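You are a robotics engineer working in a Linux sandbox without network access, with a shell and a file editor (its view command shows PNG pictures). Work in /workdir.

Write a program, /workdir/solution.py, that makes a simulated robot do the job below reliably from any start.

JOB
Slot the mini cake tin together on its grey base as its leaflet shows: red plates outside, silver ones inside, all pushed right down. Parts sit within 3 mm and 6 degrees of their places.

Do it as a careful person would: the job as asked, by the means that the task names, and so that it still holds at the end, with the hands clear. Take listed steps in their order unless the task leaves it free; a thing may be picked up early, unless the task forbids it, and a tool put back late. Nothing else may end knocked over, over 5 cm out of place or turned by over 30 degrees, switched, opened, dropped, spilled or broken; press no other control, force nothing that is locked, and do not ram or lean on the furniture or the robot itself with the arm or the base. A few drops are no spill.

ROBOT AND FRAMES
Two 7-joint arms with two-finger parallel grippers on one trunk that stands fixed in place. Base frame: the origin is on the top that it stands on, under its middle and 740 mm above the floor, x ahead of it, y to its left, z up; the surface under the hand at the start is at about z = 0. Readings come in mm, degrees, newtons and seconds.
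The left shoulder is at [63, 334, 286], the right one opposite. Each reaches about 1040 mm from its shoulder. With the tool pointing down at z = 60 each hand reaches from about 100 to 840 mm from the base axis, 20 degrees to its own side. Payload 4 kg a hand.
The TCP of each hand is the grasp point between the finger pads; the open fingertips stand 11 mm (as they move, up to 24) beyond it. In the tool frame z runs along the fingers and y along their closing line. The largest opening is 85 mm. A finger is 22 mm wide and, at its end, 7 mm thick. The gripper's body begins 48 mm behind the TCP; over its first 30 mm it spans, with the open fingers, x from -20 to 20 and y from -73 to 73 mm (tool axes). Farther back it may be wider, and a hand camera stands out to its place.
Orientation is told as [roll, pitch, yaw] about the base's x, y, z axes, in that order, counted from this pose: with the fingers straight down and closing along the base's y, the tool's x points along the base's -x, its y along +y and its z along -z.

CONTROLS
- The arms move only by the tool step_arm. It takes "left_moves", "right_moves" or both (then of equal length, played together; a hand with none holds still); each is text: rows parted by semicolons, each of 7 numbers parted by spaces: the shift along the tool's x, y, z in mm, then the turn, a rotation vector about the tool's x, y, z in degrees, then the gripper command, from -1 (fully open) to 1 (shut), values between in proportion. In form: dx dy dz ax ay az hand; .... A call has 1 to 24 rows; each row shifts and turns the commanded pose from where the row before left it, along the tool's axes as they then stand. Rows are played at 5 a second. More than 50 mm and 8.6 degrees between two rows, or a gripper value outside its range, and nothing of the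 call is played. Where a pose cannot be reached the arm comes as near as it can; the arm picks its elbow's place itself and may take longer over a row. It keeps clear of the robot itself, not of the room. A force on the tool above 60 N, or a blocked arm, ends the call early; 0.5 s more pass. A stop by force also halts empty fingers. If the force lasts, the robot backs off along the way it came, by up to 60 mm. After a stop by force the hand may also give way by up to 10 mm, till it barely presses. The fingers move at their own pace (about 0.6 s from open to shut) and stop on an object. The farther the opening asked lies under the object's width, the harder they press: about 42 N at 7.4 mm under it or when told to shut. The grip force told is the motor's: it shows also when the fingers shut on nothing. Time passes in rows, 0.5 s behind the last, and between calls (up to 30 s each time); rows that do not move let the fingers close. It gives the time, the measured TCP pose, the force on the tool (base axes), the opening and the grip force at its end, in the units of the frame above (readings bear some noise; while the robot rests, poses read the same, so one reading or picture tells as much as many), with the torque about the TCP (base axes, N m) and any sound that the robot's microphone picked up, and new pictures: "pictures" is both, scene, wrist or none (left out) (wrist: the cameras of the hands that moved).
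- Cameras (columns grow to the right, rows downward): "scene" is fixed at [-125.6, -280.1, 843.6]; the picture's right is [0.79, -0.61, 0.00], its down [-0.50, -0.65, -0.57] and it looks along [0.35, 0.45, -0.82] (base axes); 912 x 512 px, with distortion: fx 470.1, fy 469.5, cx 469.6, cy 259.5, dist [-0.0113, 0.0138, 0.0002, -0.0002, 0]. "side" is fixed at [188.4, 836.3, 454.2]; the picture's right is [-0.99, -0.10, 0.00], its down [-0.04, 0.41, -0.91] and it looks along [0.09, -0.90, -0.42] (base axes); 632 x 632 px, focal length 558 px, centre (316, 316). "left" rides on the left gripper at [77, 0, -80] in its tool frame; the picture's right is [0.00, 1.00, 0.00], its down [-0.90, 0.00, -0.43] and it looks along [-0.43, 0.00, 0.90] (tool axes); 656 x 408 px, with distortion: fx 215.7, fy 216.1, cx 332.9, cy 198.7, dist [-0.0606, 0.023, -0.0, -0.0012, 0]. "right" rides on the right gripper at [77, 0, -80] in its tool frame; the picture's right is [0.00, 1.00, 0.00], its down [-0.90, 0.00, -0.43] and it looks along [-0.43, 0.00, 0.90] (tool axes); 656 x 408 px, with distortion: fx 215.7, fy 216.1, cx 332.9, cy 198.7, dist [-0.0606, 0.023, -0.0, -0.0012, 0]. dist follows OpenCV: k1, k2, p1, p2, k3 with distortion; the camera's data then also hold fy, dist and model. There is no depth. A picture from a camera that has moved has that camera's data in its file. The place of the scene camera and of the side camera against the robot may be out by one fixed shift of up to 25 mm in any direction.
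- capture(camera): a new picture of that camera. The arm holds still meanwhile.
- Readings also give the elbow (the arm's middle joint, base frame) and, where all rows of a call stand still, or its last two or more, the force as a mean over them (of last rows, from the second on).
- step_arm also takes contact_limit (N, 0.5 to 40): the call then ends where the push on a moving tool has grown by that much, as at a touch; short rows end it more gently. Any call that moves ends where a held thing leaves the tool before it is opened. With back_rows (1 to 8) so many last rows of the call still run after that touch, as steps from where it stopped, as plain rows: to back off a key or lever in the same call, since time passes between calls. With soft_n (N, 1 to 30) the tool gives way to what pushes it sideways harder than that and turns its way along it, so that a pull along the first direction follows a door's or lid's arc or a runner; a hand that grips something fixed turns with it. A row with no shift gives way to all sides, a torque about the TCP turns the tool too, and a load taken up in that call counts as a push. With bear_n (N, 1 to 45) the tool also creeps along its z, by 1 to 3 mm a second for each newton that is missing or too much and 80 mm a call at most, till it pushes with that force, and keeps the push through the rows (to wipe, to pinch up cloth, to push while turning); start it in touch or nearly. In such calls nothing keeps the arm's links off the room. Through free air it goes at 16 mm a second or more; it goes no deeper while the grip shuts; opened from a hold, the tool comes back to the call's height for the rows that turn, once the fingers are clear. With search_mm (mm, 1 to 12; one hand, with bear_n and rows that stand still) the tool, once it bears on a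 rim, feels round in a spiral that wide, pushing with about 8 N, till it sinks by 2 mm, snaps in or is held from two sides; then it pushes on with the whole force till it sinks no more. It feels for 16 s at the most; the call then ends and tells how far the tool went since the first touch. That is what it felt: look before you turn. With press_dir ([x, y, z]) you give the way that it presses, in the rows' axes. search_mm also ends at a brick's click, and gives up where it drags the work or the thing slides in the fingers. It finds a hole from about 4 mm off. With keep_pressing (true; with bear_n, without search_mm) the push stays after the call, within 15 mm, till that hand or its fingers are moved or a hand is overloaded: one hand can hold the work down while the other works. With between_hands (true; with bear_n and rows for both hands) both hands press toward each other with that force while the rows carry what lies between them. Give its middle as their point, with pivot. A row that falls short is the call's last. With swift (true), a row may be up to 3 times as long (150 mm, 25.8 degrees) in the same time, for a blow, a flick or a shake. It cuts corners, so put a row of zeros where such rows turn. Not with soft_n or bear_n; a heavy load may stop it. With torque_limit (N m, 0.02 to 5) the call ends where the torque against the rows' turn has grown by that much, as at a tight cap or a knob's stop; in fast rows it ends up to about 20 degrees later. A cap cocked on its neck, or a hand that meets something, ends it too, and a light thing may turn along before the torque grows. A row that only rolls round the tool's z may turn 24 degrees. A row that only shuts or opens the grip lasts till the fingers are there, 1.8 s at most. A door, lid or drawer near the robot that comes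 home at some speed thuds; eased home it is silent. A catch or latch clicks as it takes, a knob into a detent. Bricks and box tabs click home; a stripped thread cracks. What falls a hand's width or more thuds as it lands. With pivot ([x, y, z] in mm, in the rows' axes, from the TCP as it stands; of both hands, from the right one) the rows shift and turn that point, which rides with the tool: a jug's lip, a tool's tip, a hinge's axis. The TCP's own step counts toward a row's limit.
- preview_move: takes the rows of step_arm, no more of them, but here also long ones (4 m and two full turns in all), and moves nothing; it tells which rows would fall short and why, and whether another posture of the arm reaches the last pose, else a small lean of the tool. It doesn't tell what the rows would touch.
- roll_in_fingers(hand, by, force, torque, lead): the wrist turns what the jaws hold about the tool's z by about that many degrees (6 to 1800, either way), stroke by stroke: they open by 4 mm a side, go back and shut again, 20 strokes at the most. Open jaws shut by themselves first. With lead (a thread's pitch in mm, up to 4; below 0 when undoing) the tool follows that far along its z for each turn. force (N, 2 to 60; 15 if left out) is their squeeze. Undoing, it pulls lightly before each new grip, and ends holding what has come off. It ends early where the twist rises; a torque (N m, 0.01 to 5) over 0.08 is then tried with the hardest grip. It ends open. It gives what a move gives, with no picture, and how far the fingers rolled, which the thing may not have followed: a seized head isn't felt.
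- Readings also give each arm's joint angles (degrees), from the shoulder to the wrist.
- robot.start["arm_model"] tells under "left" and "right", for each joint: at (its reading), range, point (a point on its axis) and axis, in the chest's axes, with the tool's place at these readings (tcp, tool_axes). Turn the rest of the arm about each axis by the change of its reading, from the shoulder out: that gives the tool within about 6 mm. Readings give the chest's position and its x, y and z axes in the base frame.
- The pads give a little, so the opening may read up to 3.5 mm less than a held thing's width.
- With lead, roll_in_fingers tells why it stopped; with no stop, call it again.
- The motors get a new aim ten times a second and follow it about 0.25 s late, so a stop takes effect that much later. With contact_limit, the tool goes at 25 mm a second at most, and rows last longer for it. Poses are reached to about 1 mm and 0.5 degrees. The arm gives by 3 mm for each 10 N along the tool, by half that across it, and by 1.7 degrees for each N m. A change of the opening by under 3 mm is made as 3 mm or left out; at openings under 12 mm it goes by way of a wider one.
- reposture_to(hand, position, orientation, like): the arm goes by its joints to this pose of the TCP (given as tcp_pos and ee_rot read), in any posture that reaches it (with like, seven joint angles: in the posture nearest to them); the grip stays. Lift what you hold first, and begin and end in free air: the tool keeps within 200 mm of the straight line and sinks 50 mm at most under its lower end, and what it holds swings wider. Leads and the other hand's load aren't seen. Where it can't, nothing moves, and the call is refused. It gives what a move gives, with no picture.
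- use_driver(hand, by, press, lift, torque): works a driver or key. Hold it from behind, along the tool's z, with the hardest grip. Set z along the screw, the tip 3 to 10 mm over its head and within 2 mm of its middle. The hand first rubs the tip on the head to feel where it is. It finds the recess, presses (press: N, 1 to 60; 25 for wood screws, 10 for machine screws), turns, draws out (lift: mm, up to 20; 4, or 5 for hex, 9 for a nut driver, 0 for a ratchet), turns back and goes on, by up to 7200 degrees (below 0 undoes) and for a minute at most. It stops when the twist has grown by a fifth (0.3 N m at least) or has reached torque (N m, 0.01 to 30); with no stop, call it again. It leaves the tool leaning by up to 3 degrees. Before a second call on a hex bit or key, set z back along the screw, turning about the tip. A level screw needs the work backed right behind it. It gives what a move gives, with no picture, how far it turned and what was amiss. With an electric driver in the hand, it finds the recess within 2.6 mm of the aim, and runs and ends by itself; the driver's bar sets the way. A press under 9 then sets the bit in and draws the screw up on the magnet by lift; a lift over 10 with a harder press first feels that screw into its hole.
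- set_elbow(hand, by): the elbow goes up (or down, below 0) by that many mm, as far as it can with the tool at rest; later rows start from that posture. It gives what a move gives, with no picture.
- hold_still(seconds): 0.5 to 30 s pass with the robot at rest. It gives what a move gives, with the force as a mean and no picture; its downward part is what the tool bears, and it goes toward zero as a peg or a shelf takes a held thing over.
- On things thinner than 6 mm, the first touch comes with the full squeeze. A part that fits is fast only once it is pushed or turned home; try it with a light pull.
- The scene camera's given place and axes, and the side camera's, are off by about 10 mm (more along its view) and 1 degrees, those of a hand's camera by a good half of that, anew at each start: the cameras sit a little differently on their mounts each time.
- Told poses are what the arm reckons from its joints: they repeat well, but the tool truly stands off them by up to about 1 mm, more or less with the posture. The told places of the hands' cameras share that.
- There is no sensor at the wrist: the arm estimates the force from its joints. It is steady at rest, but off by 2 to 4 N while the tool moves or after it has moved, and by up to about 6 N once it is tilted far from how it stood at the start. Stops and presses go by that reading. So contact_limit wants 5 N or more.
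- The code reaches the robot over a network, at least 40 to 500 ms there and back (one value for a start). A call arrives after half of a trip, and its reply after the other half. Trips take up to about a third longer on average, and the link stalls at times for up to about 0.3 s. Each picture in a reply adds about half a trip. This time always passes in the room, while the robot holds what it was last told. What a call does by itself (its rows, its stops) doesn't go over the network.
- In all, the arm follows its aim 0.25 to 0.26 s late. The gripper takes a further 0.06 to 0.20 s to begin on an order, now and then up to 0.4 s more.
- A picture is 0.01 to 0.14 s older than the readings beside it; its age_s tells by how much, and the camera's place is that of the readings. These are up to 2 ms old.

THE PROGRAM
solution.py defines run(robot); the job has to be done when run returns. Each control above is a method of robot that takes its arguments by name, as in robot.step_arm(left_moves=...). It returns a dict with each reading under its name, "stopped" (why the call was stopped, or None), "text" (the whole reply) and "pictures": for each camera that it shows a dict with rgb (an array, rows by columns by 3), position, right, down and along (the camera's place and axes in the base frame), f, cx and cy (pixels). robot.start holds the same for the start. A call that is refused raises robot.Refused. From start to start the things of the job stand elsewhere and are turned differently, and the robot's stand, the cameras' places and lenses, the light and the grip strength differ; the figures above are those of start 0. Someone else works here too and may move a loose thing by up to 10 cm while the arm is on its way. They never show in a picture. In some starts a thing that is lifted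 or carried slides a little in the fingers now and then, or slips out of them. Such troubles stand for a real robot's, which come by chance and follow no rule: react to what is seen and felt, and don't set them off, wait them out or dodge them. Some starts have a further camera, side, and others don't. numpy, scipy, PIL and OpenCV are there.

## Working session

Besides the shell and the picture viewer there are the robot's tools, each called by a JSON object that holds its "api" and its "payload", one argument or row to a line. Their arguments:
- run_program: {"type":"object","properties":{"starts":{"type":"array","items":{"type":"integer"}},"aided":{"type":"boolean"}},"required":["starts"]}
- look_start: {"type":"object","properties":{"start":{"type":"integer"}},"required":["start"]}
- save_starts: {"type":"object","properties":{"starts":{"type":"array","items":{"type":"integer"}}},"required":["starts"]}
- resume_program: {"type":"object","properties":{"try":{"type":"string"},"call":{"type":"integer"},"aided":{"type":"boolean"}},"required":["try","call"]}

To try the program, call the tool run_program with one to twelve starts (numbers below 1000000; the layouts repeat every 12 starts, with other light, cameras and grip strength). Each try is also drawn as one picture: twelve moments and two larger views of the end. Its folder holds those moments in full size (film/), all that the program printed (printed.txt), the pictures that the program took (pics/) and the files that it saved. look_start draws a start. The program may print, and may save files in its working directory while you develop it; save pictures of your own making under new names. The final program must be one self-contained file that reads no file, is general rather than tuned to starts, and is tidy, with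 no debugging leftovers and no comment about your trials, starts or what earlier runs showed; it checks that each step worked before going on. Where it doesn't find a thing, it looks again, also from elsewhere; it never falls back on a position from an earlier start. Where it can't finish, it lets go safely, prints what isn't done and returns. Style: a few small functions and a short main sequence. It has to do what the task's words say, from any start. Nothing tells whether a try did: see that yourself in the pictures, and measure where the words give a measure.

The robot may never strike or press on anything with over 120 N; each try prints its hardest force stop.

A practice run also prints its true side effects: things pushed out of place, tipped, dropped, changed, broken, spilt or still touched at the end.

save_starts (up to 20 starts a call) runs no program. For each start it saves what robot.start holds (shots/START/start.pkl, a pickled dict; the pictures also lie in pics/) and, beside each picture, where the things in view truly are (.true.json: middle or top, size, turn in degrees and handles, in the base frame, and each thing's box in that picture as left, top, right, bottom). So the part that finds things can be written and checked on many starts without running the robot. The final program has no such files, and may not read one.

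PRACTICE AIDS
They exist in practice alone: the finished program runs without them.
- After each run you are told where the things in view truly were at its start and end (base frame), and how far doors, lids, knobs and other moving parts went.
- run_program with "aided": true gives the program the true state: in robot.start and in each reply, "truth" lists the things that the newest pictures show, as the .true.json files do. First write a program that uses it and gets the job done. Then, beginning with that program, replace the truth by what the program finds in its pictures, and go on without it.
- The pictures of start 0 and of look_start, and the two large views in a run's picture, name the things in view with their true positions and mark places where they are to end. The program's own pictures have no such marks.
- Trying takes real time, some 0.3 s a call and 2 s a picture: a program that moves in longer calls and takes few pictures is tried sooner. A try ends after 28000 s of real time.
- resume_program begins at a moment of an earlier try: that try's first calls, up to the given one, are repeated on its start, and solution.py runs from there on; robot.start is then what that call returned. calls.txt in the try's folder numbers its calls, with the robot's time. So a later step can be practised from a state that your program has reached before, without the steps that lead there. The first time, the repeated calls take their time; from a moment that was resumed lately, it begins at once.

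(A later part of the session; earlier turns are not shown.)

```bash
cd /workdir && ls && cat mk.sh && wc -l main.py && cat fall5.py
```

```text
__pycache__
aided.py
cal0.npy
cal0.py
d2.py
dv.py
exp1.py
exp2.py
fall1.py
fall2.py
fall3.py
fall4.py
fall5.py
geo.py
hook.py
leaf4.png
lib0.py
lib1.py
main.py
main_v1.py
main_v2.py
main_v3a.py
main_v3b.py
main_v3c.py
mk.sh
montage.py
o1.txt
o2.txt
pics
resumeD.py
runs
shots
solution.py
start0
t1.py
t10.py
t2.py
t3.py
t4.py
t5.py
t6.py
t7.py
t8.py
t9.py
testA.py
testC.py
testD.py
testE.py
tmp.png
v
vis.py
vis_old.py
which.txt
#!/bin/sh
cd /workdir; cat main.py hook.py > solution.py
825 main.py
from fall1 import *
import main
# re-run plate_lying on the 'locate' surveys of whole runs, with models built from the truth
def models(truths):
    T = {}
    plan = leaflet(); long, short = plan; tin = Holder('base', base_shape())
    return long, short, tin
for run in sys.argv[1:]:
    P = pickle.load(open(f'runs/{run}/ex.pkl','rb'))
    idx = [i for i, p in enumerate(P) if p['tag'] == 'locate']
    known = {}
    for k in range(0, len(idx), 3):
        for p in P[:idx[k] + 3]:
            for t in p['truth'] or []:
                if 'rack' in t['name'] or 'base' in t['name']: known[t['name']] = t
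        long, short, tin = models(None)
        for h, n in ((long, 'long plate rack'), (short, 'short plate rack'), (tin, 'cake tin base')):
            h.pose = frame(*known[n]['centre'][:2], 0, wrap(known[n]['yaw'], 0, 180)); h.plates = {}
        rack = long if P[idx[k]]['side'] == 'left' else short
        seen = {tuple(t['centre']): t for p in P[idx[k] - 3:idx[k] + 3] for t in p['truth'] if t['name'].split()[1] == 'tin' and 'base' not in t['name']}
        lying = []
        for c, t in seen.items():
            shape = (long if t['name'].startswith('long') else short).plate
            h = {28: tin, 32: long if t['name'].startswith('long') else short}.get(c[2]) if t.get('tilt', 0) < 3 else None
            if h: h.plates[c] = shape, np.linalg.inv(h.pose) @ frame(*c, t['yaw'])
            else: lying.append(c)
        shots = [Shot(p, p['mount'], p['w'], False) for p in P[idx[k]:idx[k] + 3]]
        sight(tin, shots); solids = rack.solids() + tin.solids()
        r = plate_lying(shots, rack.plate, solids)
        print(run, round(P[idx[k]]['t']), lying, None if r is None else (r[:3, 3].round(), way_out(r, solids).round()), flush=True)
```

```bash
cd /workdir && sed -n 1,420p main.py
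```

```text
"""Slots the mini cake tin together on its base, by the hand cameras and by touch.

The base, the racks and the plates are found by fitting their edges to the pictures.
Lengths are in mm, angles in degrees, and poses are 4 x 4 matrices in the robot's base frame.
"""
import copy
from collections import namedtuple
from contextlib import suppress

import cv2
import numpy as np
from scipy.spatial.transform import Rotation

UP = np.array([0.0, 0.0, 1.0])
HEIGHT = 48                     # of a plate
BASE_FLOOR, RACK_FLOOR = 4, 8   # heights on which the plates stand
CARRY = 84                      # a held plate travels this far above its place
LEAN = 15                       # of the tool, along the plate
OPEN = 24                       # a finger opening that fits between neighbouring plates
TIP = 25                        # the shut fingertips stand this far below the TCP
PINCH_AT, TAKE_AT = -8, 54      # where along a fallen plate the helper and the working hand hold it
BY_FACES, BY_EDGES = (1, 4), (47, 49)  # the openings at which a plate is held
TRIES = 4

# Places in free air: x, y toward the hand's own side, and z.
PARK, ASIDE, MEETING = (320, 370, 290), (300, 540, 310), (330, 140, 180)
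LOOKOUTS = ((230, 270, 260), (330, 200, 260), (290, 20, 260))

# Views of the base: the hand's turn, its step aside and its height.
MOUNT_VIEWS = ((-90, 0, 190), (0, 90, 150), (0, -90, 150), (90, 0, 130))

# How far a fit may move a pose: along x, y and z, then about them.
FIXED = np.zeros(6)
ON_TABLE = np.array([20, 20, 0, 0, 0, 10])
IN_GROOVE = np.array([3, 0.3, 0.3, 0.7, 0.1, 0.2])
FALLEN = np.array([20, 20, 20, 20, 10, 10])
LOOSE_MOUNT = np.array([5, 5, 9, 0.7, 0.7, 0.7])

# The share of its edges that a picture has to bear out for a fit to count.
PLATE_SHARE, HOLDER_SHARE, FALLEN_SHARE, MOUNT_SHARE = 0.25, 0.35, 0.55, 0.56


class Trouble(Exception):
    """The job cannot go on."""


class NoGrip(Exception):
    """The fingers have missed the plate, or it has slipped out of them."""


# ---------------------------------------------------------------- geometry

def frame(x=0, y=0, z=0, yaw=0):
    return nudge([x, y, z, 0, 0, yaw])


def nudge(step):
    """The pose for a shift and a rotation vector."""
    pose = np.eye(4)
    pose[:3, :3] = Rotation.from_rotvec(step[3:], degrees=True).as_matrix()
    pose[:3, 3] = step[:3]
    return pose


def apply(pose, points):
    return points @ pose[:3, :3].T + pose[:3, 3]


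def yaw_of(pose):
    return np.degrees(np.arctan2(pose[1, 0], pose[0, 0]))


def heading(yaw):
    return frame(yaw=yaw)[:3, 0]


def wrap(angle, middle=0, span=360):
    return middle + (angle - middle + span / 2) % span - span / 2


def gap(a, b):
    """The most by which two poses differ over the length of a plate."""
    ends = np.array([[-120, 0, 0], [120, 0, 0]])
    return np.linalg.norm(apply(a, ends) - apply(b, ends), axis=1).max()


# ---------------------------------------------------------------- the parts

class Shape:
    """Points along a part's edges, their directions, and boxes that block the view."""

    def __init__(self, lines, boxes):
        points, ways = [], []
        for line in lines:
            for a, b in zip(np.array(line, float), np.array(line[1:], float)):
                length = np.linalg.norm(b - a)
                count = int(np.ceil(length / (3 if length < 30 else 5)))
                points += [a + (b - a) * (i + 0.5) / count for i in range(count)]
                ways += [(b - a) / length] * count
        self.points, self.ways = np.array(points), np.array(ways)
        self.boxes = np.sort(np.array(boxes, float), axis=1) + np.array([[0.2], [-0.2]])


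def between(grooves, half):
    """The stretches of -half..half that are left between the mouths of grooves."""
    cuts = [-half] + [groove + side * 4 for groove in grooves for side in (-1, 1)] + [half]
    return zip(cuts[::2], cuts[1::2])


def rectangle(x0, x1, y0, y1, z):
    return [(x0, y0, z), (x1, y0, z), (x1, y1, z), (x0, y1, z), (x0, y0, z)]


def base_shape():
    lines, boxes = [[(-111, y, BASE_FLOOR), (111, y, BASE_FLOOR)] for y in (-93, 93)], []
    for s in (-1, 1):
        lines.append([(s * 124.5, y, z) for y, z in ((-93, 0), (-93, 26), (93, 26), (93, 0))])
        lines += [[(s * 111, y, BASE_FLOOR), (s * 111, y, 22)] for y in (-93, 93)]
        boxes.append([(s * 123, -93, 0), (s * 124.5, 93, 26)])
        for a, b in between((-75, -25, 25, 75), 93):
            lines.append(rectangle(s * 111, s * 121, a, b, 22))
            boxes.append([(s * 111, a, 0), (s * 124.5, b, 22)])
    return Shape(lines, boxes)


def rack_shape(length, grooves):
    x, y = length / 2, max(grooves) + 16
    lines, boxes = [rectangle(-x, x, -y, y, RACK_FLOOR)], [[(-x, -y, 0), (x, y, RACK_FLOOR)]]
    for s in (-1, 1):
        for a, b in between(grooves, y):
            lines += [rectangle(s * (x - 18), s * (x - 2), a, b, z) for z in (RACK_FLOOR, 24)]
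            boxes.append([(s * (x - 18), a, 0), (s * (x - 2), b, 24)])
    return Shape(lines, boxes)


def plate_shape(length, slots, mouth):
    """A plate about its middle; its slots open upward (mouth 1) or downward (-1)."""
    x, z = length / 2, mouth * HEIGHT / 2
    outline = [(-x, -z), (-x, z)]
    for s in slots:
        outline += [(s - 4.5, z), (s - 1.4, z * 0.8), (s - 1.4, 0), (s + 1.4, 0), (s + 1.4, z * 0.8), (s + 4.5, z)]
    outline += [(x, z), (x, -z), (-x, -z)]
    return Shape([[(u, y, v) for u, v in outline] for y in (-1, 1)], [[(-x, -1, -z), (x, 1, z)]])


def placed(parts, pose):
    return [(shape, pose @ within) for shape, within in parts]


class Holder:
    """The base or a rack: its pose, and the shape and place of each plate that stands in it."""

    def __init__(self, name, shape):
        self.name, self.shape, self.pose, self.plates = name, shape, np.eye(4), {}

    def parts(self, without=None):
        return [(self.shape, np.eye(4))] + [part for key, part in self.plates.items() if key != without]

    def solids(self, without=None):
        return placed(self.parts(without), self.pose)


class Rack(Holder):
    def __init__(self, name, length, grooves, plate):
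        super().__init__(f"rack of {name} plates", rack_shape(length, grooves))
        self.plate, self.places = plate, {y: frame(0, y, RACK_FLOOR + HEIGHT / 2) for y in grooves}
        self.plates = {y: (plate, place) for y, place in self.places.items()}


Step = namedtuple("Step", "name colour seat")


def leaflet():
    """Each rack, with the steps for its plates in the leaflet's order."""
    def steps(size, yaw, silver, red):
        return [Step(f"{size} {colour} plate at {offset} mm", colour,
                     frame(yaw=yaw) @ frame(0, offset, BASE_FLOOR + HEIGHT / 2))
                for colour, offsets in (("silver", silver), ("red", red)) for offset in offsets]

    long = Rack("long", 130, (-51, -17, 17, 51), plate_shape(240, (-100, -50, 0, 50, 100), 1))
    short = Rack("short", 120, (-68, -34, 0, 34, 68), plate_shape(174, (-75, -25, 25, 75), -1))
    return {long: steps("long", 0, (-25, 25), (-75, 75)), short: steps("short", 90, (0, -50, 50), (-100, 100))}


# ---------------------------------------------------------------- fitting edges to pictures

class Shot:
    """A picture of a hand camera, whose told place is corrected by its mount. The hand and its load are masked."""

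    def __init__(self, picture, mount, opening, loaded):
        self.data = picture
        self.image = cv2.GaussianBlur(np.sqrt(picture["rgb"].astype(np.float32) * 255), (0, 0), 0.6)
        self.told = frame(*picture["position"])
        self.told[:3, :3] = Rotation.from_matrix(
            np.transpose([picture["right"], picture["down"], picture["along"]])).as_matrix()
        self.mount, self.pose = mount, self.told @ mount
        row, column = np.indices(self.image.shape[:2])
        across = abs(column - picture["cx"])
        inside = (column > 4) & (column < column.max() - 4) & (row > 4) & (row < 272)
        fingers = (row > 208) & (abs(across - 1.1 * opening) < 45)
        self.unmasked = (inside & ~fingers & ~(loaded & (across < 25))).astype(np.uint8)

    def remounted(self, mount):
        shot = copy.copy(self)
        shot.mount, shot.pose = mount, self.told @ mount
        return shot

    def pixels(self, points):
        d, local = self.data, apply(np.linalg.inv(self.pose), points)
        x, y = np.moveaxis(local[..., :2] / np.maximum(local[..., 2:], 1), -1, 0)
        k1, k2, p1, p2, k3 = d["dist"]
        r = x * x + y * y
        gain = 1 + r * (k1 + r * (k2 + r * k3))
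        return np.stack([d["f"] * (x * gain + 2 * p1 * x * y + p2 * (r + 2 * x * x)) + d["cx"] - 0.5,
                         d["fy"] * (y * gain + 2 * p2 * x * y + p1 * (r + 2 * y * y)) + d["cy"] - 0.5],
                        -1).clip(-9, 9999)

    def colours(self, pixels):
        return cv2.remap(self.image, pixels.astype(np.float32), None, cv2.INTER_CUBIC)

    def clear(self, pixels):
        column, row = np.moveaxis(pixels.round().astype(int), -1, 0)
        rows, columns = self.unmasked.shape
        return self.unmasked[row.clip(0, rows - 1), column.clip(0, columns - 1)] > 0

    def mask(self, parts):
        """Leaves the visible edges of these parts out of all later fits."""
        points = gather(parts)[0]
        for pixel in self.pixels(points[~hidden(self.pose[:3, 3], points, parts)]).round().astype(int):
            cv2.circle(self.unmasked, pixel, 2, 0, cv2.FILLED)

    def edges(self, pixels, normals, reach):
        """The offset along each normal to the best edge across it within reach, and the trust in that edge."""
        steps = np.arange(-reach - 1, reach + 1.1, 0.5)
        line = pixels[:, None] + steps[:, None] * normals[:, None]
        lanes = [self.colours(line + k * (normals[:, ::-1] * [1, -1])[:, None]) for k in (-1.2, 0, 1.2)]
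        colour = np.mean(lanes, axis=0)
        slope = np.linalg.norm(colour[:, 2:] - colour[:, :-2], axis=2)
        before, here, after, steps = slope[:, :-2], slope[:, 1:-1], slope[:, 2:], steps[2:-2]
        skew = np.linalg.norm(lanes[2] - lanes[0], axis=2)[:, 2:-2]
        strength = ((here >= before) & (here > after)) * np.maximum(here - skew, 0)
        best = np.arange(len(pixels)), (strength * np.exp(-1.7 * (steps / reach) ** 2)).argmax(1)
        a, b, c = before[best], here[best], after[best]
        fine = np.clip(0.25 * (a - c) / np.minimum(a - 2 * b + c, -1e-6), -0.25, 0.25)
        return steps[best[1]] + fine, np.clip(strength[best] / 3 - 0.3, 0, 1)


def gather(parts):
    """The edge points and directions of (shape, pose) pairs in their common frame."""
    return (np.concatenate([apply(pose, shape.points) for shape, pose in parts]),
            np.concatenate([shape.ways @ pose[:3, :3].T for shape, pose in parts]))


def hidden(eye, points, parts):
    blocked = np.zeros(len(points), bool)
    for shape, pose in parts:
        back = np.linalg.inv(pose)
        start = apply(back, eye)
        ray = (apply(back, points) - start + 1e-9)[:, None]
        low, high = (shape.boxes[:, 0] - start) / ray, (shape.boxes[:, 1] - start) / ray
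        enter, leave = np.minimum(low, high).max(2), np.maximum(low, high).min(2)
        blocked |= ((enter < leave) & (enter < 1) & (leave > 0)).any(1)
    return blocked


Match = namedtuple("Match", "points rates offset trust")


def match(shot, parts, others, reach):
    """For each edge point in view: pixels per mm across its edge, and the offset to the picture's edge."""
    points, ways = gather(parts)
    keep = shot.clear(shot.pixels(points))
    keep[keep] = ~hidden(shot.pose[:3, 3], points[keep], [*parts, *others])
    points, ways = points[keep], ways[keep]
    if not len(points):
        return Match(points, points, np.zeros(0), np.zeros(0))
    pixels = shot.pixels(points)
    rates = (shot.pixels(points[:, None] + 0.1 * np.eye(3)) - pixels[:, None]) / 0.1
    along = np.einsum("ni,nij->nj", ways, rates)
    normals = along[:, ::-1] * [1, -1] / (np.linalg.norm(along, axis=1, keepdims=True) + 1e-9)
    return Match(points, np.einsum("nij,nj->ni", rates, normals), *shot.edges(pixels, normals, reach))


def leverage(pose, found):
    """Pixels by which the edges shift for each mm and degree of a nudge of this pose."""
    turn = np.radians(np.cross(found.points - pose[:3, 3], found.rates))
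    return np.hstack([found.rates @ pose[:3, :3], turn @ pose[:3, :3]])


Fit = namedtuple("Fit", "evidence share pose shots")


def judge(parts, pose, shots, others):
    """Rates a pose by the edge points borne out beyond chance, and by their share in the worst shot."""
    found = [match(shot, placed(parts, pose), others, 3) for shot in shots]
    borne_out = np.array([(f.trust * (abs(f.offset) < 1)).sum() for f in found])
    in_view = np.array([len(f.offset) for f in found])
    share = borne_out / (in_view + 0.05 * len(gather(parts)[0]))
    return Fit((borne_out - 0.2 * in_view).sum(), share.min(), pose, shots)


def fit(parts, pose, shots, play=ON_TABLE, mount_play=FIXED, others=(), first_reach=8):
    """Moves the pose and the camera's mount, each within its play, until the parts' edges lie on the shots'."""
    play, total = np.r_[play, mount_play], np.zeros(12)
    for reach in np.geomspace(first_reach, 1.5, 7):
        found = [match(shot, placed(parts, pose), others, reach) for shot in shots]
        slopes = play * np.vstack([np.hstack([leverage(pose, f), -leverage(shot.pose, f)])
                                   for shot, f in zip(shots, found)])
        offset, trust = np.concatenate([f.offset for f in found]), np.concatenate([f.trust for f in found])
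        step = np.zeros(12)
        for _ in range(6):
            weight = trust / (1 + ((offset - slopes @ step) / (reach / 3)) ** 2)
            step = np.linalg.solve(slopes.T @ (weight[:, None] * slopes) + np.eye(12),
                                   slopes.T @ (weight * offset) - total)
        total += step
        pose = pose @ nudge((step * play)[:6])
        shots = [shot.remounted(shot.mount @ nudge((step * play)[6:])) for shot in shots]
    return judge(parts, pose, shots, others)


def best(fits):
    return max(fits, key=lambda found: found.evidence)


def edge_map(shot, grid, height):
    """How far edges at this height stand out from the clutter, for 18 directions and every second grid point."""
    pixels = shot.pixels(np.dstack([grid, np.full(grid.shape[:2], height)]))
    plan = shot.colours(pixels)
    gx, gy = cv2.Sobel(plan, -1, 0, 1) / 8, cv2.Sobel(plan, -1, 1, 0) / 8
    xx, yy, xy = (gx * gx).sum(2), (gy * gy).sum(2), (gx * gy).sum(2)
    size = np.sqrt(xx + yy)
    size = shot.clear(pixels) * size / (size + 5)
    bins = np.round(np.arctan2(-2 * xy, yy - xx) / np.radians(20)).astype(np.int8)
    layers = [cv2.dilate(size * (abs((bins - i + 9) % 18 - 9) <= 1), np.ones((3, 3)))[::2, ::2] for i in range(18)]
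    return [layer - cv2.blur(layer, (11, 11)) for layer in layers]


def guesses(parts, shot, yaw, count=5, cell=4, rim=42):
    """The likeliest poses under the camera and within a quarter turn of yaw, by the parts' level edges."""
    points, ways = gather(parts)
    level = (abs(ways[:, 2]) < 0.1) & ~hidden(1e4 * UP, points, parts)
    points, ways = (a[level][::max(1, level.sum() // 160)] for a in (points, ways))
    size = int(2.6 * shot.pose[2, 3] / cell)
    ticks = np.arange(-size - 2 * rim, size + 2 * rim) * cell / 2
    grid = np.dstack(np.meshgrid(ticks, ticks, indexing="ij")) + shot.pose[:2, 3]
    heights = np.round(points[:, 2] / cell) * cell
    maps = {height: edge_map(shot, grid, height) for height in set(heights)}
    yaws = yaw + np.arange(-90, 90, 2)
    score = np.zeros((len(yaws), size, size), np.float32)
    for total, turn in zip(score, yaws):
        corners = np.round(apply(frame(yaw=turn), points)[:, :2] / cell).astype(int) + rim
        bins = np.round((np.degrees(np.arctan2(ways[:, 1], ways[:, 0])) + turn) / 10).astype(int) % 18
        for (i, j), way, height in zip(corners, bins, heights):
            total += maps[height][way][i:i + size, j:j + size]
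    for _ in range(count):
        k, i, j = np.unravel_index(score.argmax(), score.shape)
        yield frame(*grid[2 * (i + rim), 2 * (j + rim)], 0, yaws[k])
        score[max(k - 4, 0):k + 5, max(i - 2, 0):i + 3, max(j - 2, 0):j + 3] = 0


def sight(holder, shots, mount_play=FIXED):
    """Tells whether one of the shots shows the holder, and if so takes its pose from the best fit."""
    found = best(fit(holder.parts(), start, [shot], mount_play=mount_play) for shot in shots
                 for start in (holder.pose, *guesses(holder.parts(), shot, yaw_of(holder.pose))))
    if found.share > HOLDER_SHARE:
        holder.pose = found.pose
    return found.share > HOLDER_SHARE


def fit_mount(holder, shots):
    """Fits the holder's pose and the camera's mount together, from many starts scattered about the best so far."""
    scatter, parts = np.random.default_rng(0).normal, holder.parts()
    found = judge(parts, holder.pose, shots, ())
    for _ in range(24):
        mount = found.shots[0].mount @ nudge(scatter(0, LOOSE_MOUNT / 2))
        trial = fit(parts, found.pose @ frame(*scatter(0, 7, 2)), [shot.remounted(mount) for shot in shots],
                    mount_play=LOOSE_MOUNT, first_reach=16)
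        found = best([found, trial])
    return fit(parts, found.pose, found.shots, mount_play=LOOSE_MOUNT, first_reach=3)


def plate_at(shot, holder, key, plate, place):
    """The exact place of the plate that stands at about this place in the holder, or None."""
    found = fit([(plate, np.eye(4))], holder.pose @ place, [shot], IN_GROOVE, others=holder.solids(without=key))
    return np.linalg.inv(holder.pose) @ found.pose if found.share > PLATE_SHARE else None


def plate_lying(shots, plate, solids):
    """The pose of a plate that lies on one of its faces, on the table or on the solids, or None."""
    for shot in shots:
        shot.mask(solids)
    parts, lies = [(plate, np.eye(4))], [nudge([0, 0, height, roll, 0, 0]) for height in (5, 45) for roll in (-90, 90)]
    pose = best(fit(parts, guess @ lie, shots, FALLEN, others=solids, first_reach=12)
                for shot in shots for lie in lies for guess in guesses([(plate, lie)], shot, 0)).pose
    share = np.median([judge(parts, pose, [shot], solids).share for shot in shots])
    along, height, across = apply(np.linalg.inv(pose), gather(solids)[0]).T
    covered = any((abs(along) < 60) & (abs(across) < 15) & (height * pose[2, 1] > 8))
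    return pose if share > FALLEN_SHARE and abs(pose[2, 1]) > 0.7 and not covered else None


def redness(shot, plate):
    """Judged by the plate's top edge, since silver faces mirror their neighbours."""
    pixels = shot.pixels(apply(plate, np.linspace([-80, 0, HEIGHT / 2], [80, 0, HEIGHT / 2], 60)))
    red, green, _ = shot.colours(pixels[None])[0].T
    return np.median(((red - green) / (red + green + 1))[shot.clear(pixels)])


# ---------------------------------------------------------------- moving

def attitude(yaw, lean, roll):
    return Rotation.from_euler("xyz", [roll, -lean, yaw], degrees=True)


def tool_axes(aim):
    return attitude(*aim[3:]).as_matrix() @ np.diag([-1, 1, -1])


class Hand:
    """One arm. Its aim, the commanded pose, is the TCP's x, y and z with the tool's yaw, lean and roll."""
```

```bash
cd /workdir && sed -n 420,830p main.py
```

```text
    def __init__(self, robot, side):
        self.robot, self.side, self.reply = robot, side, robot.start
        self.outward = 1 if side == "left" else -1
        self.mount, self.opening, self.aim = np.eye(4), OPEN, np.zeros(6)
        self.hold, self.rack = None, None
        self.aim = self.measured()

    def read(self, name):
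        return self.reply[f"{self.side}_{name}"]

    def measured(self):
        roll, pitch, yaw = self.read("ee_rot")
        return np.r_[self.read("tcp_pos"), wrap(yaw, self.aim[3]), -pitch, roll]

    def holds(self, hold):
        return hold[0] < self.read("gripper_width") < hold[1]

    def inward(self, point):
        """The yaw at which the camera looks from the point toward the shoulder, midway in the wrist's range."""
        return np.degrees(np.arctan2(point[1] - 334 * self.outward, point[0] - 63)) - 180

    def over(self, plate, rise):
        """The aim at which the pads are this far above their hold on the middle of a plate."""
        inward = self.inward(plate[:3, 3])
        yaw = wrap(yaw_of(plate), np.clip(self.aim[3], inward - 5, inward + 5), 180)
        return np.r_[plate[:3, 3] + (HEIGHT / 2 + rise) * UP - 3 * heading(yaw), yaw, LEAN, 0]

    def across(self, plate, back):
        """The aim at which the fingers span a plate's width beside its middle slot, this far from its face.

        The tool leans, so that the pads' corners get at the thin edges of a plate that lies level on the table.
        """
        point = apply(plate, [PINCH_AT, self.outward * back, 0])
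        turn = Rotation.from_matrix(plate[:3, :3]) * attitude(180 + 20 * self.outward, 0, 90 * self.outward)
        roll, pitch, yaw = turn.as_euler("xyz", degrees=True)
        return np.r_[point, wrap(yaw, self.inward(point)), -pitch, roll if abs(roll) > 3 else 0]

    def height_over(self, plate):
        return self.measured()[2] - self.over(plate, 0)[2]

    def take_in(self, reply, may_stop=False):
        """Checks the reply to a move, and tells whether the move ended early."""
        self.reply = reply
        short = reply["stopped"] or ("out of reach" in reply["text"] and "a pose was out of reach")
        if short:
            self.aim = self.measured()
        if self.hold and not self.holds(self.hold):
            self.hold = None
            raise NoGrip
        if short and not may_stop:
            raise Trouble(f"the {self.side} arm stopped: {short}")
        return bool(short)

    def go(self, aim, step=45, touch=None):
        """Moves straight to the aim. With touch, it stops at that force and tells whether it did."""
        way = aim - self.aim
        count = int(np.ceil(max(np.linalg.norm(way[:3]) / step, np.linalg.norm(way[3:]) / 8, 1)))
        path = [*np.linspace(self.aim, aim, count + 1), aim]
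        rows = [[*tool_axes(a).T @ (b - a)[:3],
                 *Rotation.from_matrix(tool_axes(a).T @ tool_axes(b)).as_rotvec(degrees=True),
                 1 - self.opening / 42.5] for a, b in zip(path, path[1:])]
        self.aim = aim
        for first in range(0, len(rows), 24):
            moves = ";".join(" ".join(f"{number:.3f}" for number in row) for row in rows[first:first + 24])
            limit = {"contact_limit": touch} if touch else {}
            if self.take_in(self.robot.step_arm(**{f"{self.side}_moves": moves}, **limit), may_stop=bool(touch)):
                return True
        if not touch:
            self.aim = (aim + self.measured()) / 2
        return False

    def bear_on(self, aim):
        """Feels its way toward the aim, and bears lightly on what it meets."""
        if self.go(aim, step=5, touch=8):
            self.go(np.r_[self.aim[:3] - 3 * UP, aim[3:]])

    def open_to(self, opening):
        self.opening, self.hold = opening, None
        row = f"0 0 0 0 0 0 {1 - opening / 42.5:.3f}"
        self.take_in(self.robot.step_arm(**{f"{self.side}_moves": row}), may_stop=True)

    def grip(self, hold):
        """Shuts the fingers, and opens them again unless they have got this hold on a plate."""
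        opening = self.opening
        self.open_to(0)
        if not self.holds(hold):
            self.open_to(opening)
            raise NoGrip
        self.hold = hold

    def rise(self, step=45):
        """Goes straight up until a held plate is clear of all that stands on the table."""
        self.go(np.r_[self.aim[:2], max(self.aim[2], RACK_FLOOR + HEIGHT + CARRY), self.aim[3:]], step)

    def travel(self, aim):
        """Goes to an aim in free air: straight if loaded, else by the joints into a well-centred posture."""
        if self.hold:
            self.go(aim)
            return
        inward, self.aim = self.inward(aim), aim
        like = [-self.outward * (inward + 180), 25, 0, 110, 0, 60, -self.outward * (aim[3] - inward)]
        self.take_in(self.robot.reposture_to(hand=self.side, position=aim[:3].tolist(), like=np.array(like).tolist(),
                                             orientation=wrap(aim[:2:-1] * [1, -1, 1]).tolist()))

    def lookout(self, x, y, z):
        return np.array([x, y * self.outward, z, -180.0, 0, 0])

    def park(self, place=PARK):
        aim = self.lookout(*place)
        self.rise()
        self.go(np.r_[self.aim[:5], 0])
        self.go(np.r_[aim[:3], self.aim[3] + self.inward(aim) - self.inward(self.aim), 0, 0])
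        self.travel(aim)

    def look(self):
        picture = self.robot.capture(camera=self.side)["pictures"][self.side]
        return Shot(picture, self.mount, self.read("gripper_width"), bool(self.hold))


# ---------------------------------------------------------------- the job

def survey(hand, attempt):
    """Shots of the table from above, from other places at each attempt."""
    shots = []
    for lookout in LOOKOUTS:
        hand.travel(hand.lookout(*lookout + attempt * np.array([15, 35, 15])))
        shots.append(hand.look())
    return shots


def calibrate(hand, tin):
    """Learns how the hand's camera sits on its mount, from views round the base. Gives a survey of the table."""
    for attempt in range(TRIES):
        overview, shots = survey(hand, attempt), []
        if not sight(tin, overview, LOOSE_MOUNT):
            continue
        for turn, aside, height in MOUNT_VIEWS:
            yaw = hand.inward(tin.pose[:3, 3]) + turn
            hand.travel(np.r_[tin.pose[:3, 3] + aside * heading(yaw + 90) + height * UP, yaw, 0, 0])
            shots.append(hand.look())
        found = fit_mount(tin, shots)
        if found.share > MOUNT_SHARE:
            tin.pose, hand.mount = found.pose, found.shots[0].mount
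            hand.park()
            return [shot.remounted(hand.mount) for shot in overview]
    raise Trouble(f"the {hand.side} camera gets no clear view of the {tin.name}")


def find(holder, hands, overview):
    """Finds the holder in the overview, or else in new surveys."""
    if sight(holder, overview):
        return
    for attempt in range(1, TRIES):
        for hand in hands:
            shots = survey(hand, attempt)
            hand.park()
            if sight(holder, shots):
                return
    raise Trouble(f"the {holder.name} was not found")


def approach(hand, holder, place):
    """Brings the hand over a place of the holder and looks, until the holder is seen to have stayed put."""
    for attempt in range(TRIES + 1):
        hand.travel(hand.over(holder.pose @ place, CARRY))
        expected, shot = holder.pose, hand.look()
        if not sight(holder, [shot]):
            sight(holder, survey(hand, attempt))
        elif gap(expected, holder.pose) < 6:
            return shot
    raise Trouble(f"the {holder.name} was lost from sight")


def choose(hand, rack, tin, colour, count):
    """Looks at the rack from the side. Gives the groove of a plate of this colour, or None if a plate is missing."""
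    side = np.sign(apply(np.linalg.inv(rack.pose), tin.pose[:3, 3])[1])
    for distance in (110, 135, 90):
        shot = approach(hand, rack, frame(0, distance * side, RACK_FLOOR + HEIGHT / 2))
        places = {y: plate_at(shot, rack, y, rack.plate, place) for y, place in rack.places.items()}
        rack.plates = {y: (rack.plate, place) for y, place in places.items() if place is not None}
        if len(rack.plates) == count:
            by_redness = sorted(rack.plates, key=lambda y: redness(shot, rack.pose @ places[y]))
            return by_redness[-1 if colour == "red" else 0]
    return None


def seize(hand, plate):
    """Comes down on an upright plate and grips it by its faces."""
    hand.go(hand.over(plate, 35))
    if hand.go(hand.over(plate, 0), touch=10):
        raise NoGrip
    hand.grip(BY_FACES)


def take(hand, rack, groove):
    """Lifts the plate out of this groove."""
    place = rack.plates[groove][1]
    approach(hand, rack, place)
    seize(hand, rack.pose @ place)
    hand.rise(step=15)
    del rack.plates[groove]


def insert(hand, holder, place):
    """Lowers the held plate into its place. It touches early if it has slid in the fingers, earlier on a rim."""
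    for shift in ((0, 0), (0, 2.5), (0, -2.5), (3, 0), (-3, 0)):
        approach(hand, holder, place)
        seat = holder.pose @ place @ frame(*shift)
        hand.go(hand.over(seat, CARRY - 15))
        touched = hand.go(hand.over(seat, -12), step=10, touch=15)
        if touched and hand.height_over(seat) < 16:
            hand.open_to(OPEN)
            return
        hand.rise(step=15)
    raise Trouble(f"a plate does not go into the {holder.name}")


def put_back(hand, rack, offset=0):
    """Stands the plate, which is held this far from its middle, in a free groove of the rack."""
    groove = min(rack.places, key=lambda y: y in rack.plates)
    insert(hand, rack, rack.places[groove] @ frame(offset))
    rack.plates[groove] = rack.plate, rack.places[groove]
    hand.rise()


def press(hand, tin, seat):
    """Pushes a plate down with the shut fingertips, until its top is felt at the right height."""
    for force in (12, 20, 28):
        plate = tin.pose @ seat
        spot = frame(*-5 * heading(hand.over(plate, 0)[3])) @ plate
        hand.go(hand.over(spot, TIP + 20))
        hand.open_to(0)
        touched = hand.go(hand.over(spot, TIP - 12), step=5, touch=force)
        proud = hand.height_over(plate) - TIP
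        hand.rise()
        hand.open_to(OPEN)
        if touched and proud < 2.5:
            return
        approach(hand, tin, seat)
    raise Trouble("a plate does not sit right down")


def locate(hand, rack, tin):
    """The pose of a plate that has fallen."""
    for attempt in range(TRIES):
        shots = survey(hand, attempt)
        if sight(tin, shots):
            plate = plate_lying(shots, rack.plate, rack.solids() + tin.solids())
            if plate is not None:
                return plate
    raise Trouble(f"a plate from the {rack.name} is not found where it could be picked up")


def way_out(plate, solids):
    """The shift along its length and toward the robot that leaves room to pinch a lying plate."""
    level = frame(*plate[:3, 3], wrap(yaw_of(plate), 180, 180))
    along, across, height = apply(np.linalg.inv(level), gather(solids)[0]).T
    beside = along[(height > 2) & (abs(across) < np.interp(height, (18, 50), (38, 72)))]
    ahead = along[(height > 2) & (abs(across) < 12) & (along > 0)]
    distances = range(0, int(min([plate[0, 3], *ahead])) - 100, 10)
    return level[:3, 0] * next((d for d in distances if all(abs(beside - d) > 40 + min(d, 15))), 0)


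def drag(hand, plate, shift):
    """Slides a lying plate along under the shut fingertips."""
    hand.open_to(0)
    hand.travel(hand.over(plate, CARRY))
    hand.bear_on(hand.over(plate, -15))
    hand.go(np.r_[hand.aim[:3] + shift, hand.aim[3:]], step=10)
    hand.rise()
    hand.open_to(OPEN)


def pinch(helper, plate):
    """Lifts a lying plate by its long edges. Gives the distance of the TCP from its face."""
    if plate[2, 1] * helper.outward < 0:
        plate = plate @ frame(yaw=180)
    helper.open_to(HEIGHT + 10)
    helper.travel(helper.across(plate, 150))
    helper.go(helper.across(plate, 90))
    helper.bear_on(helper.across(plate, 8))
    helper.grip(BY_EDGES)
    back = abs(apply(np.linalg.inv(plate), helper.measured()[:3])[1])
    helper.rise(step=15)
    return back


def lay_down(helper, tin, back):
    """Lays the pinched plate on the tin, where the fingers can reach deeper round it. Gives its pose."""
    rest = tin.pose @ (frame(0, 0, BASE_FLOOR + HEIGHT + 1, 90) if len(tin.plates) > 1 else frame(0, 50, 23))
    yaw = wrap(yaw_of(rest), helper.inward(rest[:3, 3]) + 180, 180)
    plate = frame(*rest[:3, 3], yaw) @ nudge([0, 0, 0, 90 * helper.outward, 0, 0])
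    helper.go(helper.across(plate, back + 50))
    helper.go(helper.across(plate, back + 1), step=5, touch=8)
    helper.open_to(HEIGHT + 10)
    helper.rise()
    return plate


def hand_over(helper, hand, back):
    """The helper turns the pinched plate upright, and the hand takes it from above."""
    plate = frame(*hand.lookout(*MEETING)[:3], 25 * hand.outward)
    upright = helper.across(plate, back)
    helper.go(np.r_[upright[:4], helper.aim[4], 0])
    helper.go(upright)
    hand.go(hand.over(plate @ frame(TAKE_AT), CARRY))
    seize(hand, plate @ frame(TAKE_AT))
    helper.open_to(HEIGHT + 20)
    helper.go(helper.across(plate, 60))


def retrieve(hand, helper, rack, tin):
    """Looks for a fallen plate. Drags it out if it lies in a tight spot, else tries to stand it back in its rack."""
    plate = locate(hand, rack, tin)
    shift = way_out(plate, rack.solids() + tin.solids())
    if shift.any():
        drag(hand, plate, shift)
        return
    hand.park(ASIDE)
    with suppress(NoGrip):
        plate = lay_down(helper, tin, pinch(helper, plate))
        hand_over(helper, hand, pinch(helper, plate))
    hand.park(ASIDE)
    withdraw(helper)
    if hand.hold:
        put_back(hand, rack, TAKE_AT)


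def transfer(hand, helper, rack, tin, step, count):
    """Brings the step's plate from the rack, which is to hold count plates, into its seat."""
    for _ in range(3 * TRIES):
        try:
            groove = choose(hand, rack, tin, step.colour, count)
            if groove is None:
                retrieve(hand, helper, rack, tin)
            else:
                take(hand, rack, groove)
                insert(hand, tin, step.seat)
                return
        except NoGrip:
            hand.open_to(OPEN)
            hand.rise()
            shot = approach(hand, tin, step.seat @ frame(0, 40))
            if plate_at(shot, tin, step.name, rack.plate, step.seat) is not None:
                approach(hand, tin, step.seat)
                return
    raise Trouble(f"the {step.name} could not be brought to its seat")


def inspect(hand, tin):
    """Looks at the tin from one side after another, until each plate has been seen in its seat."""
    unseen = list(tin.plates)
    for x, y in ((-25, -50), (25, 50), (25, -50), (-25, 50)):
        shot = approach(hand, tin, frame(x, y, BASE_FLOOR + HEIGHT / 2 + 40, 45))
        unseen = [name for name in unseen if plate_at(shot, tin, name, *tin.plates[name]) is None]
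        if not unseen:
            return
    for name in unseen:
        del tin.plates[name]
    raise Trouble("not every plate is seen in its seat")


def slot_in(hand, helper, rack, tin, steps):
    """Slots all plates of a rack into the tin."""
    hand.rack = rack
    for done, step in enumerate(steps):
        transfer(hand, helper, rack, tin, step, len(steps) - done)
        press(hand, tin, step.seat)
        tin.plates[step.name] = rack.plate, step.seat
    inspect(hand, tin)
    hand.park()


def withdraw(hand):
    """Stands a plate that is still held back in its rack, or else sets it down, and parks the hand."""
    mishaps = Trouble, NoGrip, hand.robot.Refused
    with suppress(*mishaps):
        if hand.hold == BY_FACES:
            put_back(hand, hand.rack)
    with suppress(*mishaps):
        if hand.hold:
            hand.go(np.r_[hand.aim[:2], TIP, hand.aim[3:5], 0], step=10, touch=8)
            hand.open_to(hand.hold[0] + 20)
    with suppress(*mishaps):
        hand.park()
        hand.open_to(OPEN)


def run(robot):
    hands = left, right = Hand(robot, "left"), Hand(robot, "right")
    tin, plan = Holder("base", base_shape()), leaflet()
    try:
        right.park()
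        left.park()
        overview = calibrate(left, tin) + calibrate(right, tin)
        for rack, steps in plan.items():
            find(rack, hands, overview)
            hand, helper = (left, right) if rack.pose[1, 3] > tin.pose[1, 3] else (right, left)
            slot_in(hand, helper, rack, tin, steps)
    except (Trouble, robot.Refused) as trouble:
        print(f"Stopped: {trouble}.")
        withdraw(left)
        withdraw(right)
    missing = [step.name for steps in plan.values() for step in steps if step.name not in tin.plates]
    print("Not done: " + ", ".join(missing) if missing else "The tin is together.")
```

```bash
cd /workdir && cat hook.py testE.py; cat fall1.py | head -30; ls runs | tail -30
```

```text
# ======== dev hook (not part of the final program)
import pickle, time, traceback
_run = run
def run(robot):
    import sys
    G = globals(); log = open('log.txt', 'w'); pics = []; notes = []; known = {}; state = {'t': 0, 'seed': int(robot.start['pictures']['left']['rgb'].sum()) if robot.start.get('pictures') else 0, 'truths': [], 'mounts': {}}
    def P(*a): print(f"{state['t']:6.1f}", *a, file=log); log.flush()
    def note(*a): notes.append(f"{state['t']:.0f}s " + ' '.join(str(x) for x in a)); P('!!', *a)
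    np.set_printoptions(precision=1, suppress=True, linewidth=200)
    def wrapf(obj, name, after=None, before=None):
        f = getattr(obj, name) if isinstance(obj, type) else obj[name]
        def g(*a, **k):
            if before: before(*a, **k)
            try: r = f(*a, **k)
            except NoGrip:
                if name == 'take_in': note('SLIPPED at', a[0].side, a[0].measured()[:4])
                if name == 'grip': note('MISSED', a[0].side, a[0].measured()[:3])
                raise
            if after: after(r, *a, **k)
            return r
        if isinstance(obj, type): setattr(obj, name, g)
        else: obj[name] = g
    def terr(holder, pose):
        t = known.get({'base': 'cake tin base', 'rack of long plates': 'long plate rack', 'rack of short plates': 'short plate rack'}[holder.name])
        if not t: return ''
        d = np.linalg.inv(frame(*t['centre'][:2], 0, t['yaw'])) @ pose
        return np.array([d[0, 3], d[1, 3], wrap(yaw_of(d), 0, 180)])
    cap = robot.capture
    class R:
        start = robot.start; Refused = robot.Refused
        def __getattr__(s, n):
            f = getattr(robot, n)
            def g(**k):
                r = f(**k); state['t'] = r.get('clock', state['t'])
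                for t in r.get('truth') or []: known[t['name']] = t
                if n == 'capture': state['truth'] = r.get('truth'); state['truths'].append(r.get('truth') or [])
                extra = [l for l in r['text'].split('\n') if l and not l.startswith(('clock', 'left_', 'right_', 'chest', 'left joints', 'right joints'))]
                if extra and n != 'capture' and 'as much as was asked' not in extra[0]: P('  >>', str(extra)[:170])
                return r
            return g
    def look(shot, hand):
        state['mounts'][hand.side] = hand.mount
        pics.append(dict(shot.data, side=hand.side, w=hand.read('gripper_width'), loaded=bool(hand.hold), mount=hand.mount, truth=state.get('truth'), t=state['t'], aim=hand.aim, tag=sys._getframe(3).f_code.co_name))
    wrapf(Hand, 'look', look)
    wrapf(Hand, 'take_in')
    qm = {'left': [], 'right': []}
    def go(r, hand, aim, step=45, touch=None):
        qm[hand.side].append(hand.read('joint angles'))
        if touch:
            P('touch', r, 'dz %.1f' % (hand.measured()[2] - aim[2]), 'F', hand.read('wrist_force'), 'dxy', (hand.measured() - aim)[:2], hand.side, hand.read('gripper_width'), hand.measured()[2:], 'q', np.round(hand.read('joint angles')))
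            state.setdefault(touch, []).append(round(float(hand.measured()[2] - aim[2] - 12), 1) if r else None)
    wrapf(Hand, 'go', go)
    wrapf(Hand, 'grip', lambda r, hand, o: (P('grip', r, hand.read('gripper_width'), hand.read('grip_force'), hand.read('wrist_force')),))
    wrapf(G, 'plate_lying', lambda r, *a: note('LYING', None if r is None else (r[:3, 3], round(yaw_of(r)), round(r[2, 1], 2)), np.array([judge([(a[1], np.eye(4))], state['f2'].pose, [x], a[2]).share * 100 for x in a[0]]).round()))
    wrapf(G, 'way_out', lambda r, *a: note('WAY', r))
    wrapf(G, 'pinch', lambda r, *a: note('PINCH %.1f' % r))
    wrapf(G, 'best', lambda f, *a: state.update(f2=f)) if 0 else 0
    def bst(f, fits):
        state['f2'] = f
        if sys._getframe(2).f_code.co_name == 'sight': state['f'] = f
    wrapf(G, 'best', bst)
    def srch(ok, holder, shots, *a):
        f = state['f']
        P('search', len(pics) - 1, len(shots), holder.name, 'share %.2f ev %.0f' % (f.share, f.evidence), 'gap %.1f' % gap(f.pose, state['p']), f.pose[:2, 3], '%.1f' % yaw_of(f.pose), terr(holder, f.pose))
        if len(shots) == 1 and (not ok or gap(f.pose, state['p']) > 6): (P if 'FAKE' in G else note)('RELOOK', holder.name, 'share %.2f gap %.1f' % (f.share, gap(f.pose, state['p'])))
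    wrapf(G, 'sight', srch, before=lambda holder, *a: state.update(p=holder.pose))
    wrapf(G, 'plate_at', lambda r, shot, holder, key, plate, place: P('  plate', key, None if r is None else (np.linalg.inv(place) @ r)[:3, 3], None if r is None else '%.2f' % redness(shot, holder.pose @ r)))
    wrapf(G, 'calibrate', lambda r, hand, tin: state['mounts'].update({hand.side: hand.mount}))
    wrapf(G, 'calibrate', lambda r, hand, tin: P('CAL', hand.side, hand.mount[:3, 3], Rotation.from_matrix(hand.mount[:3, :3]).as_rotvec(degrees=True), terr(tin, tin.pose)))
    wrapf(G, 'fit', lambda r, parts, pose, shots, *a, **k: P('calfit %.2f' % r.share) if k.get('first_reach') == 3 else 0)
    wrapf(G, 'fit', lambda r, parts, pose, shots, *a, **k: P('  pshare %.2f' % r.share) if k.get('others') else 0)
    wrapf(G, 'transfer', before=lambda hand, helper, rack, tin, step, *a: P('=====', step.name))
    if 'FAKE' in G:
        rng = np.random.default_rng(int(robot.start['pictures']['left']['rgb'].sum()))
        def fake(hand, holder, place):
            if rng.random() < FAKE:
                a, d, y = rng.uniform(0, 360), rng.uniform(8, 100), rng.choice([0, rng.uniform(-25, 25)])
                if rng.random() < .3: a = rng.choice([0, 90, 180, 270]); y = 0
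                holder.pose = holder.pose @ frame(*(d * heading(a))[:2], 0, y); P('FAKE', round(a), round(d), round(y)); state['fakes'] = state.get('fakes', 0) + 1
        wrapf(G, 'approach', before=fake)
    if 'TEST' in G: TEST(G, wrapf, P, state)
    t0 = time.time()
    try: _run(R())
    except Exception as e:
        if type(e).__name__ != 'Done': print(traceback.format_exc()[-900:])
    finally:
        pickle.dump(pics, open('ex.pkl', 'wb')); pickle.dump(qm, open('q.pkl', 'wb'))
        print('\n'.join(notes + [f"t={state['t']:.0f} fakes={state.get('fakes', 0)} pics={len(pics)} ins={state.get(15)} press={state.get(12)} grasp={[x for x in state.get(10, []) if x]}".replace(', ', ' ')]))

def TEST(G, wrapf, P, state):
    """Drops one plate in mid carry, and lets the program go on."""
    rng = np.random.default_rng(state['seed'])
    n = {'plate': 0, 'at': int(rng.integers(1, 10)), 'done': False}
    def new(hand, helper, rack, tin, step, *a): n.update(plate=n['plate'] + 1)
    wrapf(G, 'transfer', before=new)
    def before(hand, holder, place):
        if hand.hold and n['plate'] == n['at'] and not n['done']:
            n['done'] = True
            aim = hand.over(holder.pose @ place, CARRY); way = aim - hand.aim
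            count = int(np.ceil(max(np.linalg.norm(way[:3]) / 45, np.linalg.norm(way[3:]) / 8, 1)))
            path = np.linspace(hand.aim, aim, count + 1); k = int(rng.integers(0, count - 1))
            rows = [[*tool_axes(a).T @ (b - a)[:3], *Rotation.from_matrix(tool_axes(a).T @ tool_axes(b)).as_rotvec(degrees=True), 1 if i < k else 0.75] for i, (a, b) in enumerate(zip(path, path[1:]))][:k + 3]
            hand.reply = hand.robot.step_arm(**{hand.side + '_moves': ';'.join(' '.join(f'{v:.3f}' for v in r) for r in rows)})
            hand.aim, hand.hold = hand.measured(), None
            print('DROP plate', n['at'], 'row', k, 'of', count)
            raise NoGrip
    wrapf(G, 'approach', before=before)
import sys,time,pickle,copy,cv2,numpy as np
import main as M
from main import *
def load(run):
    d=pickle.load(open(f'runs/{run}/drop.pkl','rb'))
    shots=[Shot(p,m,o,False) for p,m,o in d['shots']]
    plan=leaflet(); long,short=plan
    rack=long if d['kind']=='long' else short
    rack.pose=d['rack'][0]; rack.plates={y:(rack.plate,p) for y,p in d['rack'][1].items()}
    tin=Holder('base',base_shape()); tin.pose=d['tin'][0]
    tin.plates={k:((long if k.startswith('long') else short).plate,p) for k,p in d['tin'][1].items()}
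    return d,shots,rack,tin
def report(p,t):
    tilt=np.degrees(np.arccos(p[2,2]))
    return f"err {np.round(p[:3,3]-t['centre'],1)} yaw {wrap(yaw_of(p)-t['yaw'],0,180):.1f} tilt {tilt:.0f}/{t['tilt']}"
if __name__=='__main__':
    _clear=Shot.clear
    def clear(self,px):
        ok=_clear(self,px)
        if hasattr(self,'free'):
            c=px.round().astype(int); ok&=self.free[c[...,1].clip(0,407),c[...,0].clip(0,655)]>0
        return ok
    Shot.clear=clear
    def masked(s,parts):
        s=copy.copy(s); pts,_=gather(parts); pts=pts[~hidden(s.pose[:3,3],pts,parts)]
        s.free=np.ones(s.image.shape[:2],np.uint8)
        for p in s.pixels(pts).round().astype(int): cv2.circle(s.free,p,2,0,-1)
        return s
    ANY=np.array([20,20,20,20,10,10])
    for st in map(int,sys.argv[2:]):
025_start28
026_start28
027_start35
028_start25
029_start32
030_start26
031_start32
032_start30
033_start31
034_start32
035_start30
036_start31
037_start33
038_start34
039_start31
040_start30
041_start31
042_start30
043_start36
043_start37
043_start38
043_start39
043_start40
043_start41
043_start42
043_start43
043_start44
043_start45
043_start46
043_start47
```

```bash
cd /workdir && sed -i "s/if t\['name'\].split()\[1\] == 'tin' and 'base' not in t\['name'\]/if ' tin ' in t['name'] and 'base' not in t['name']/" fall5.py && time python fall5.py $(ls runs | grep 043_) 2>&1 | tail -50
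```

```text
Still running in the background as job /tmp/bash_jobs.1000/805592952724 (pid 6003).
```

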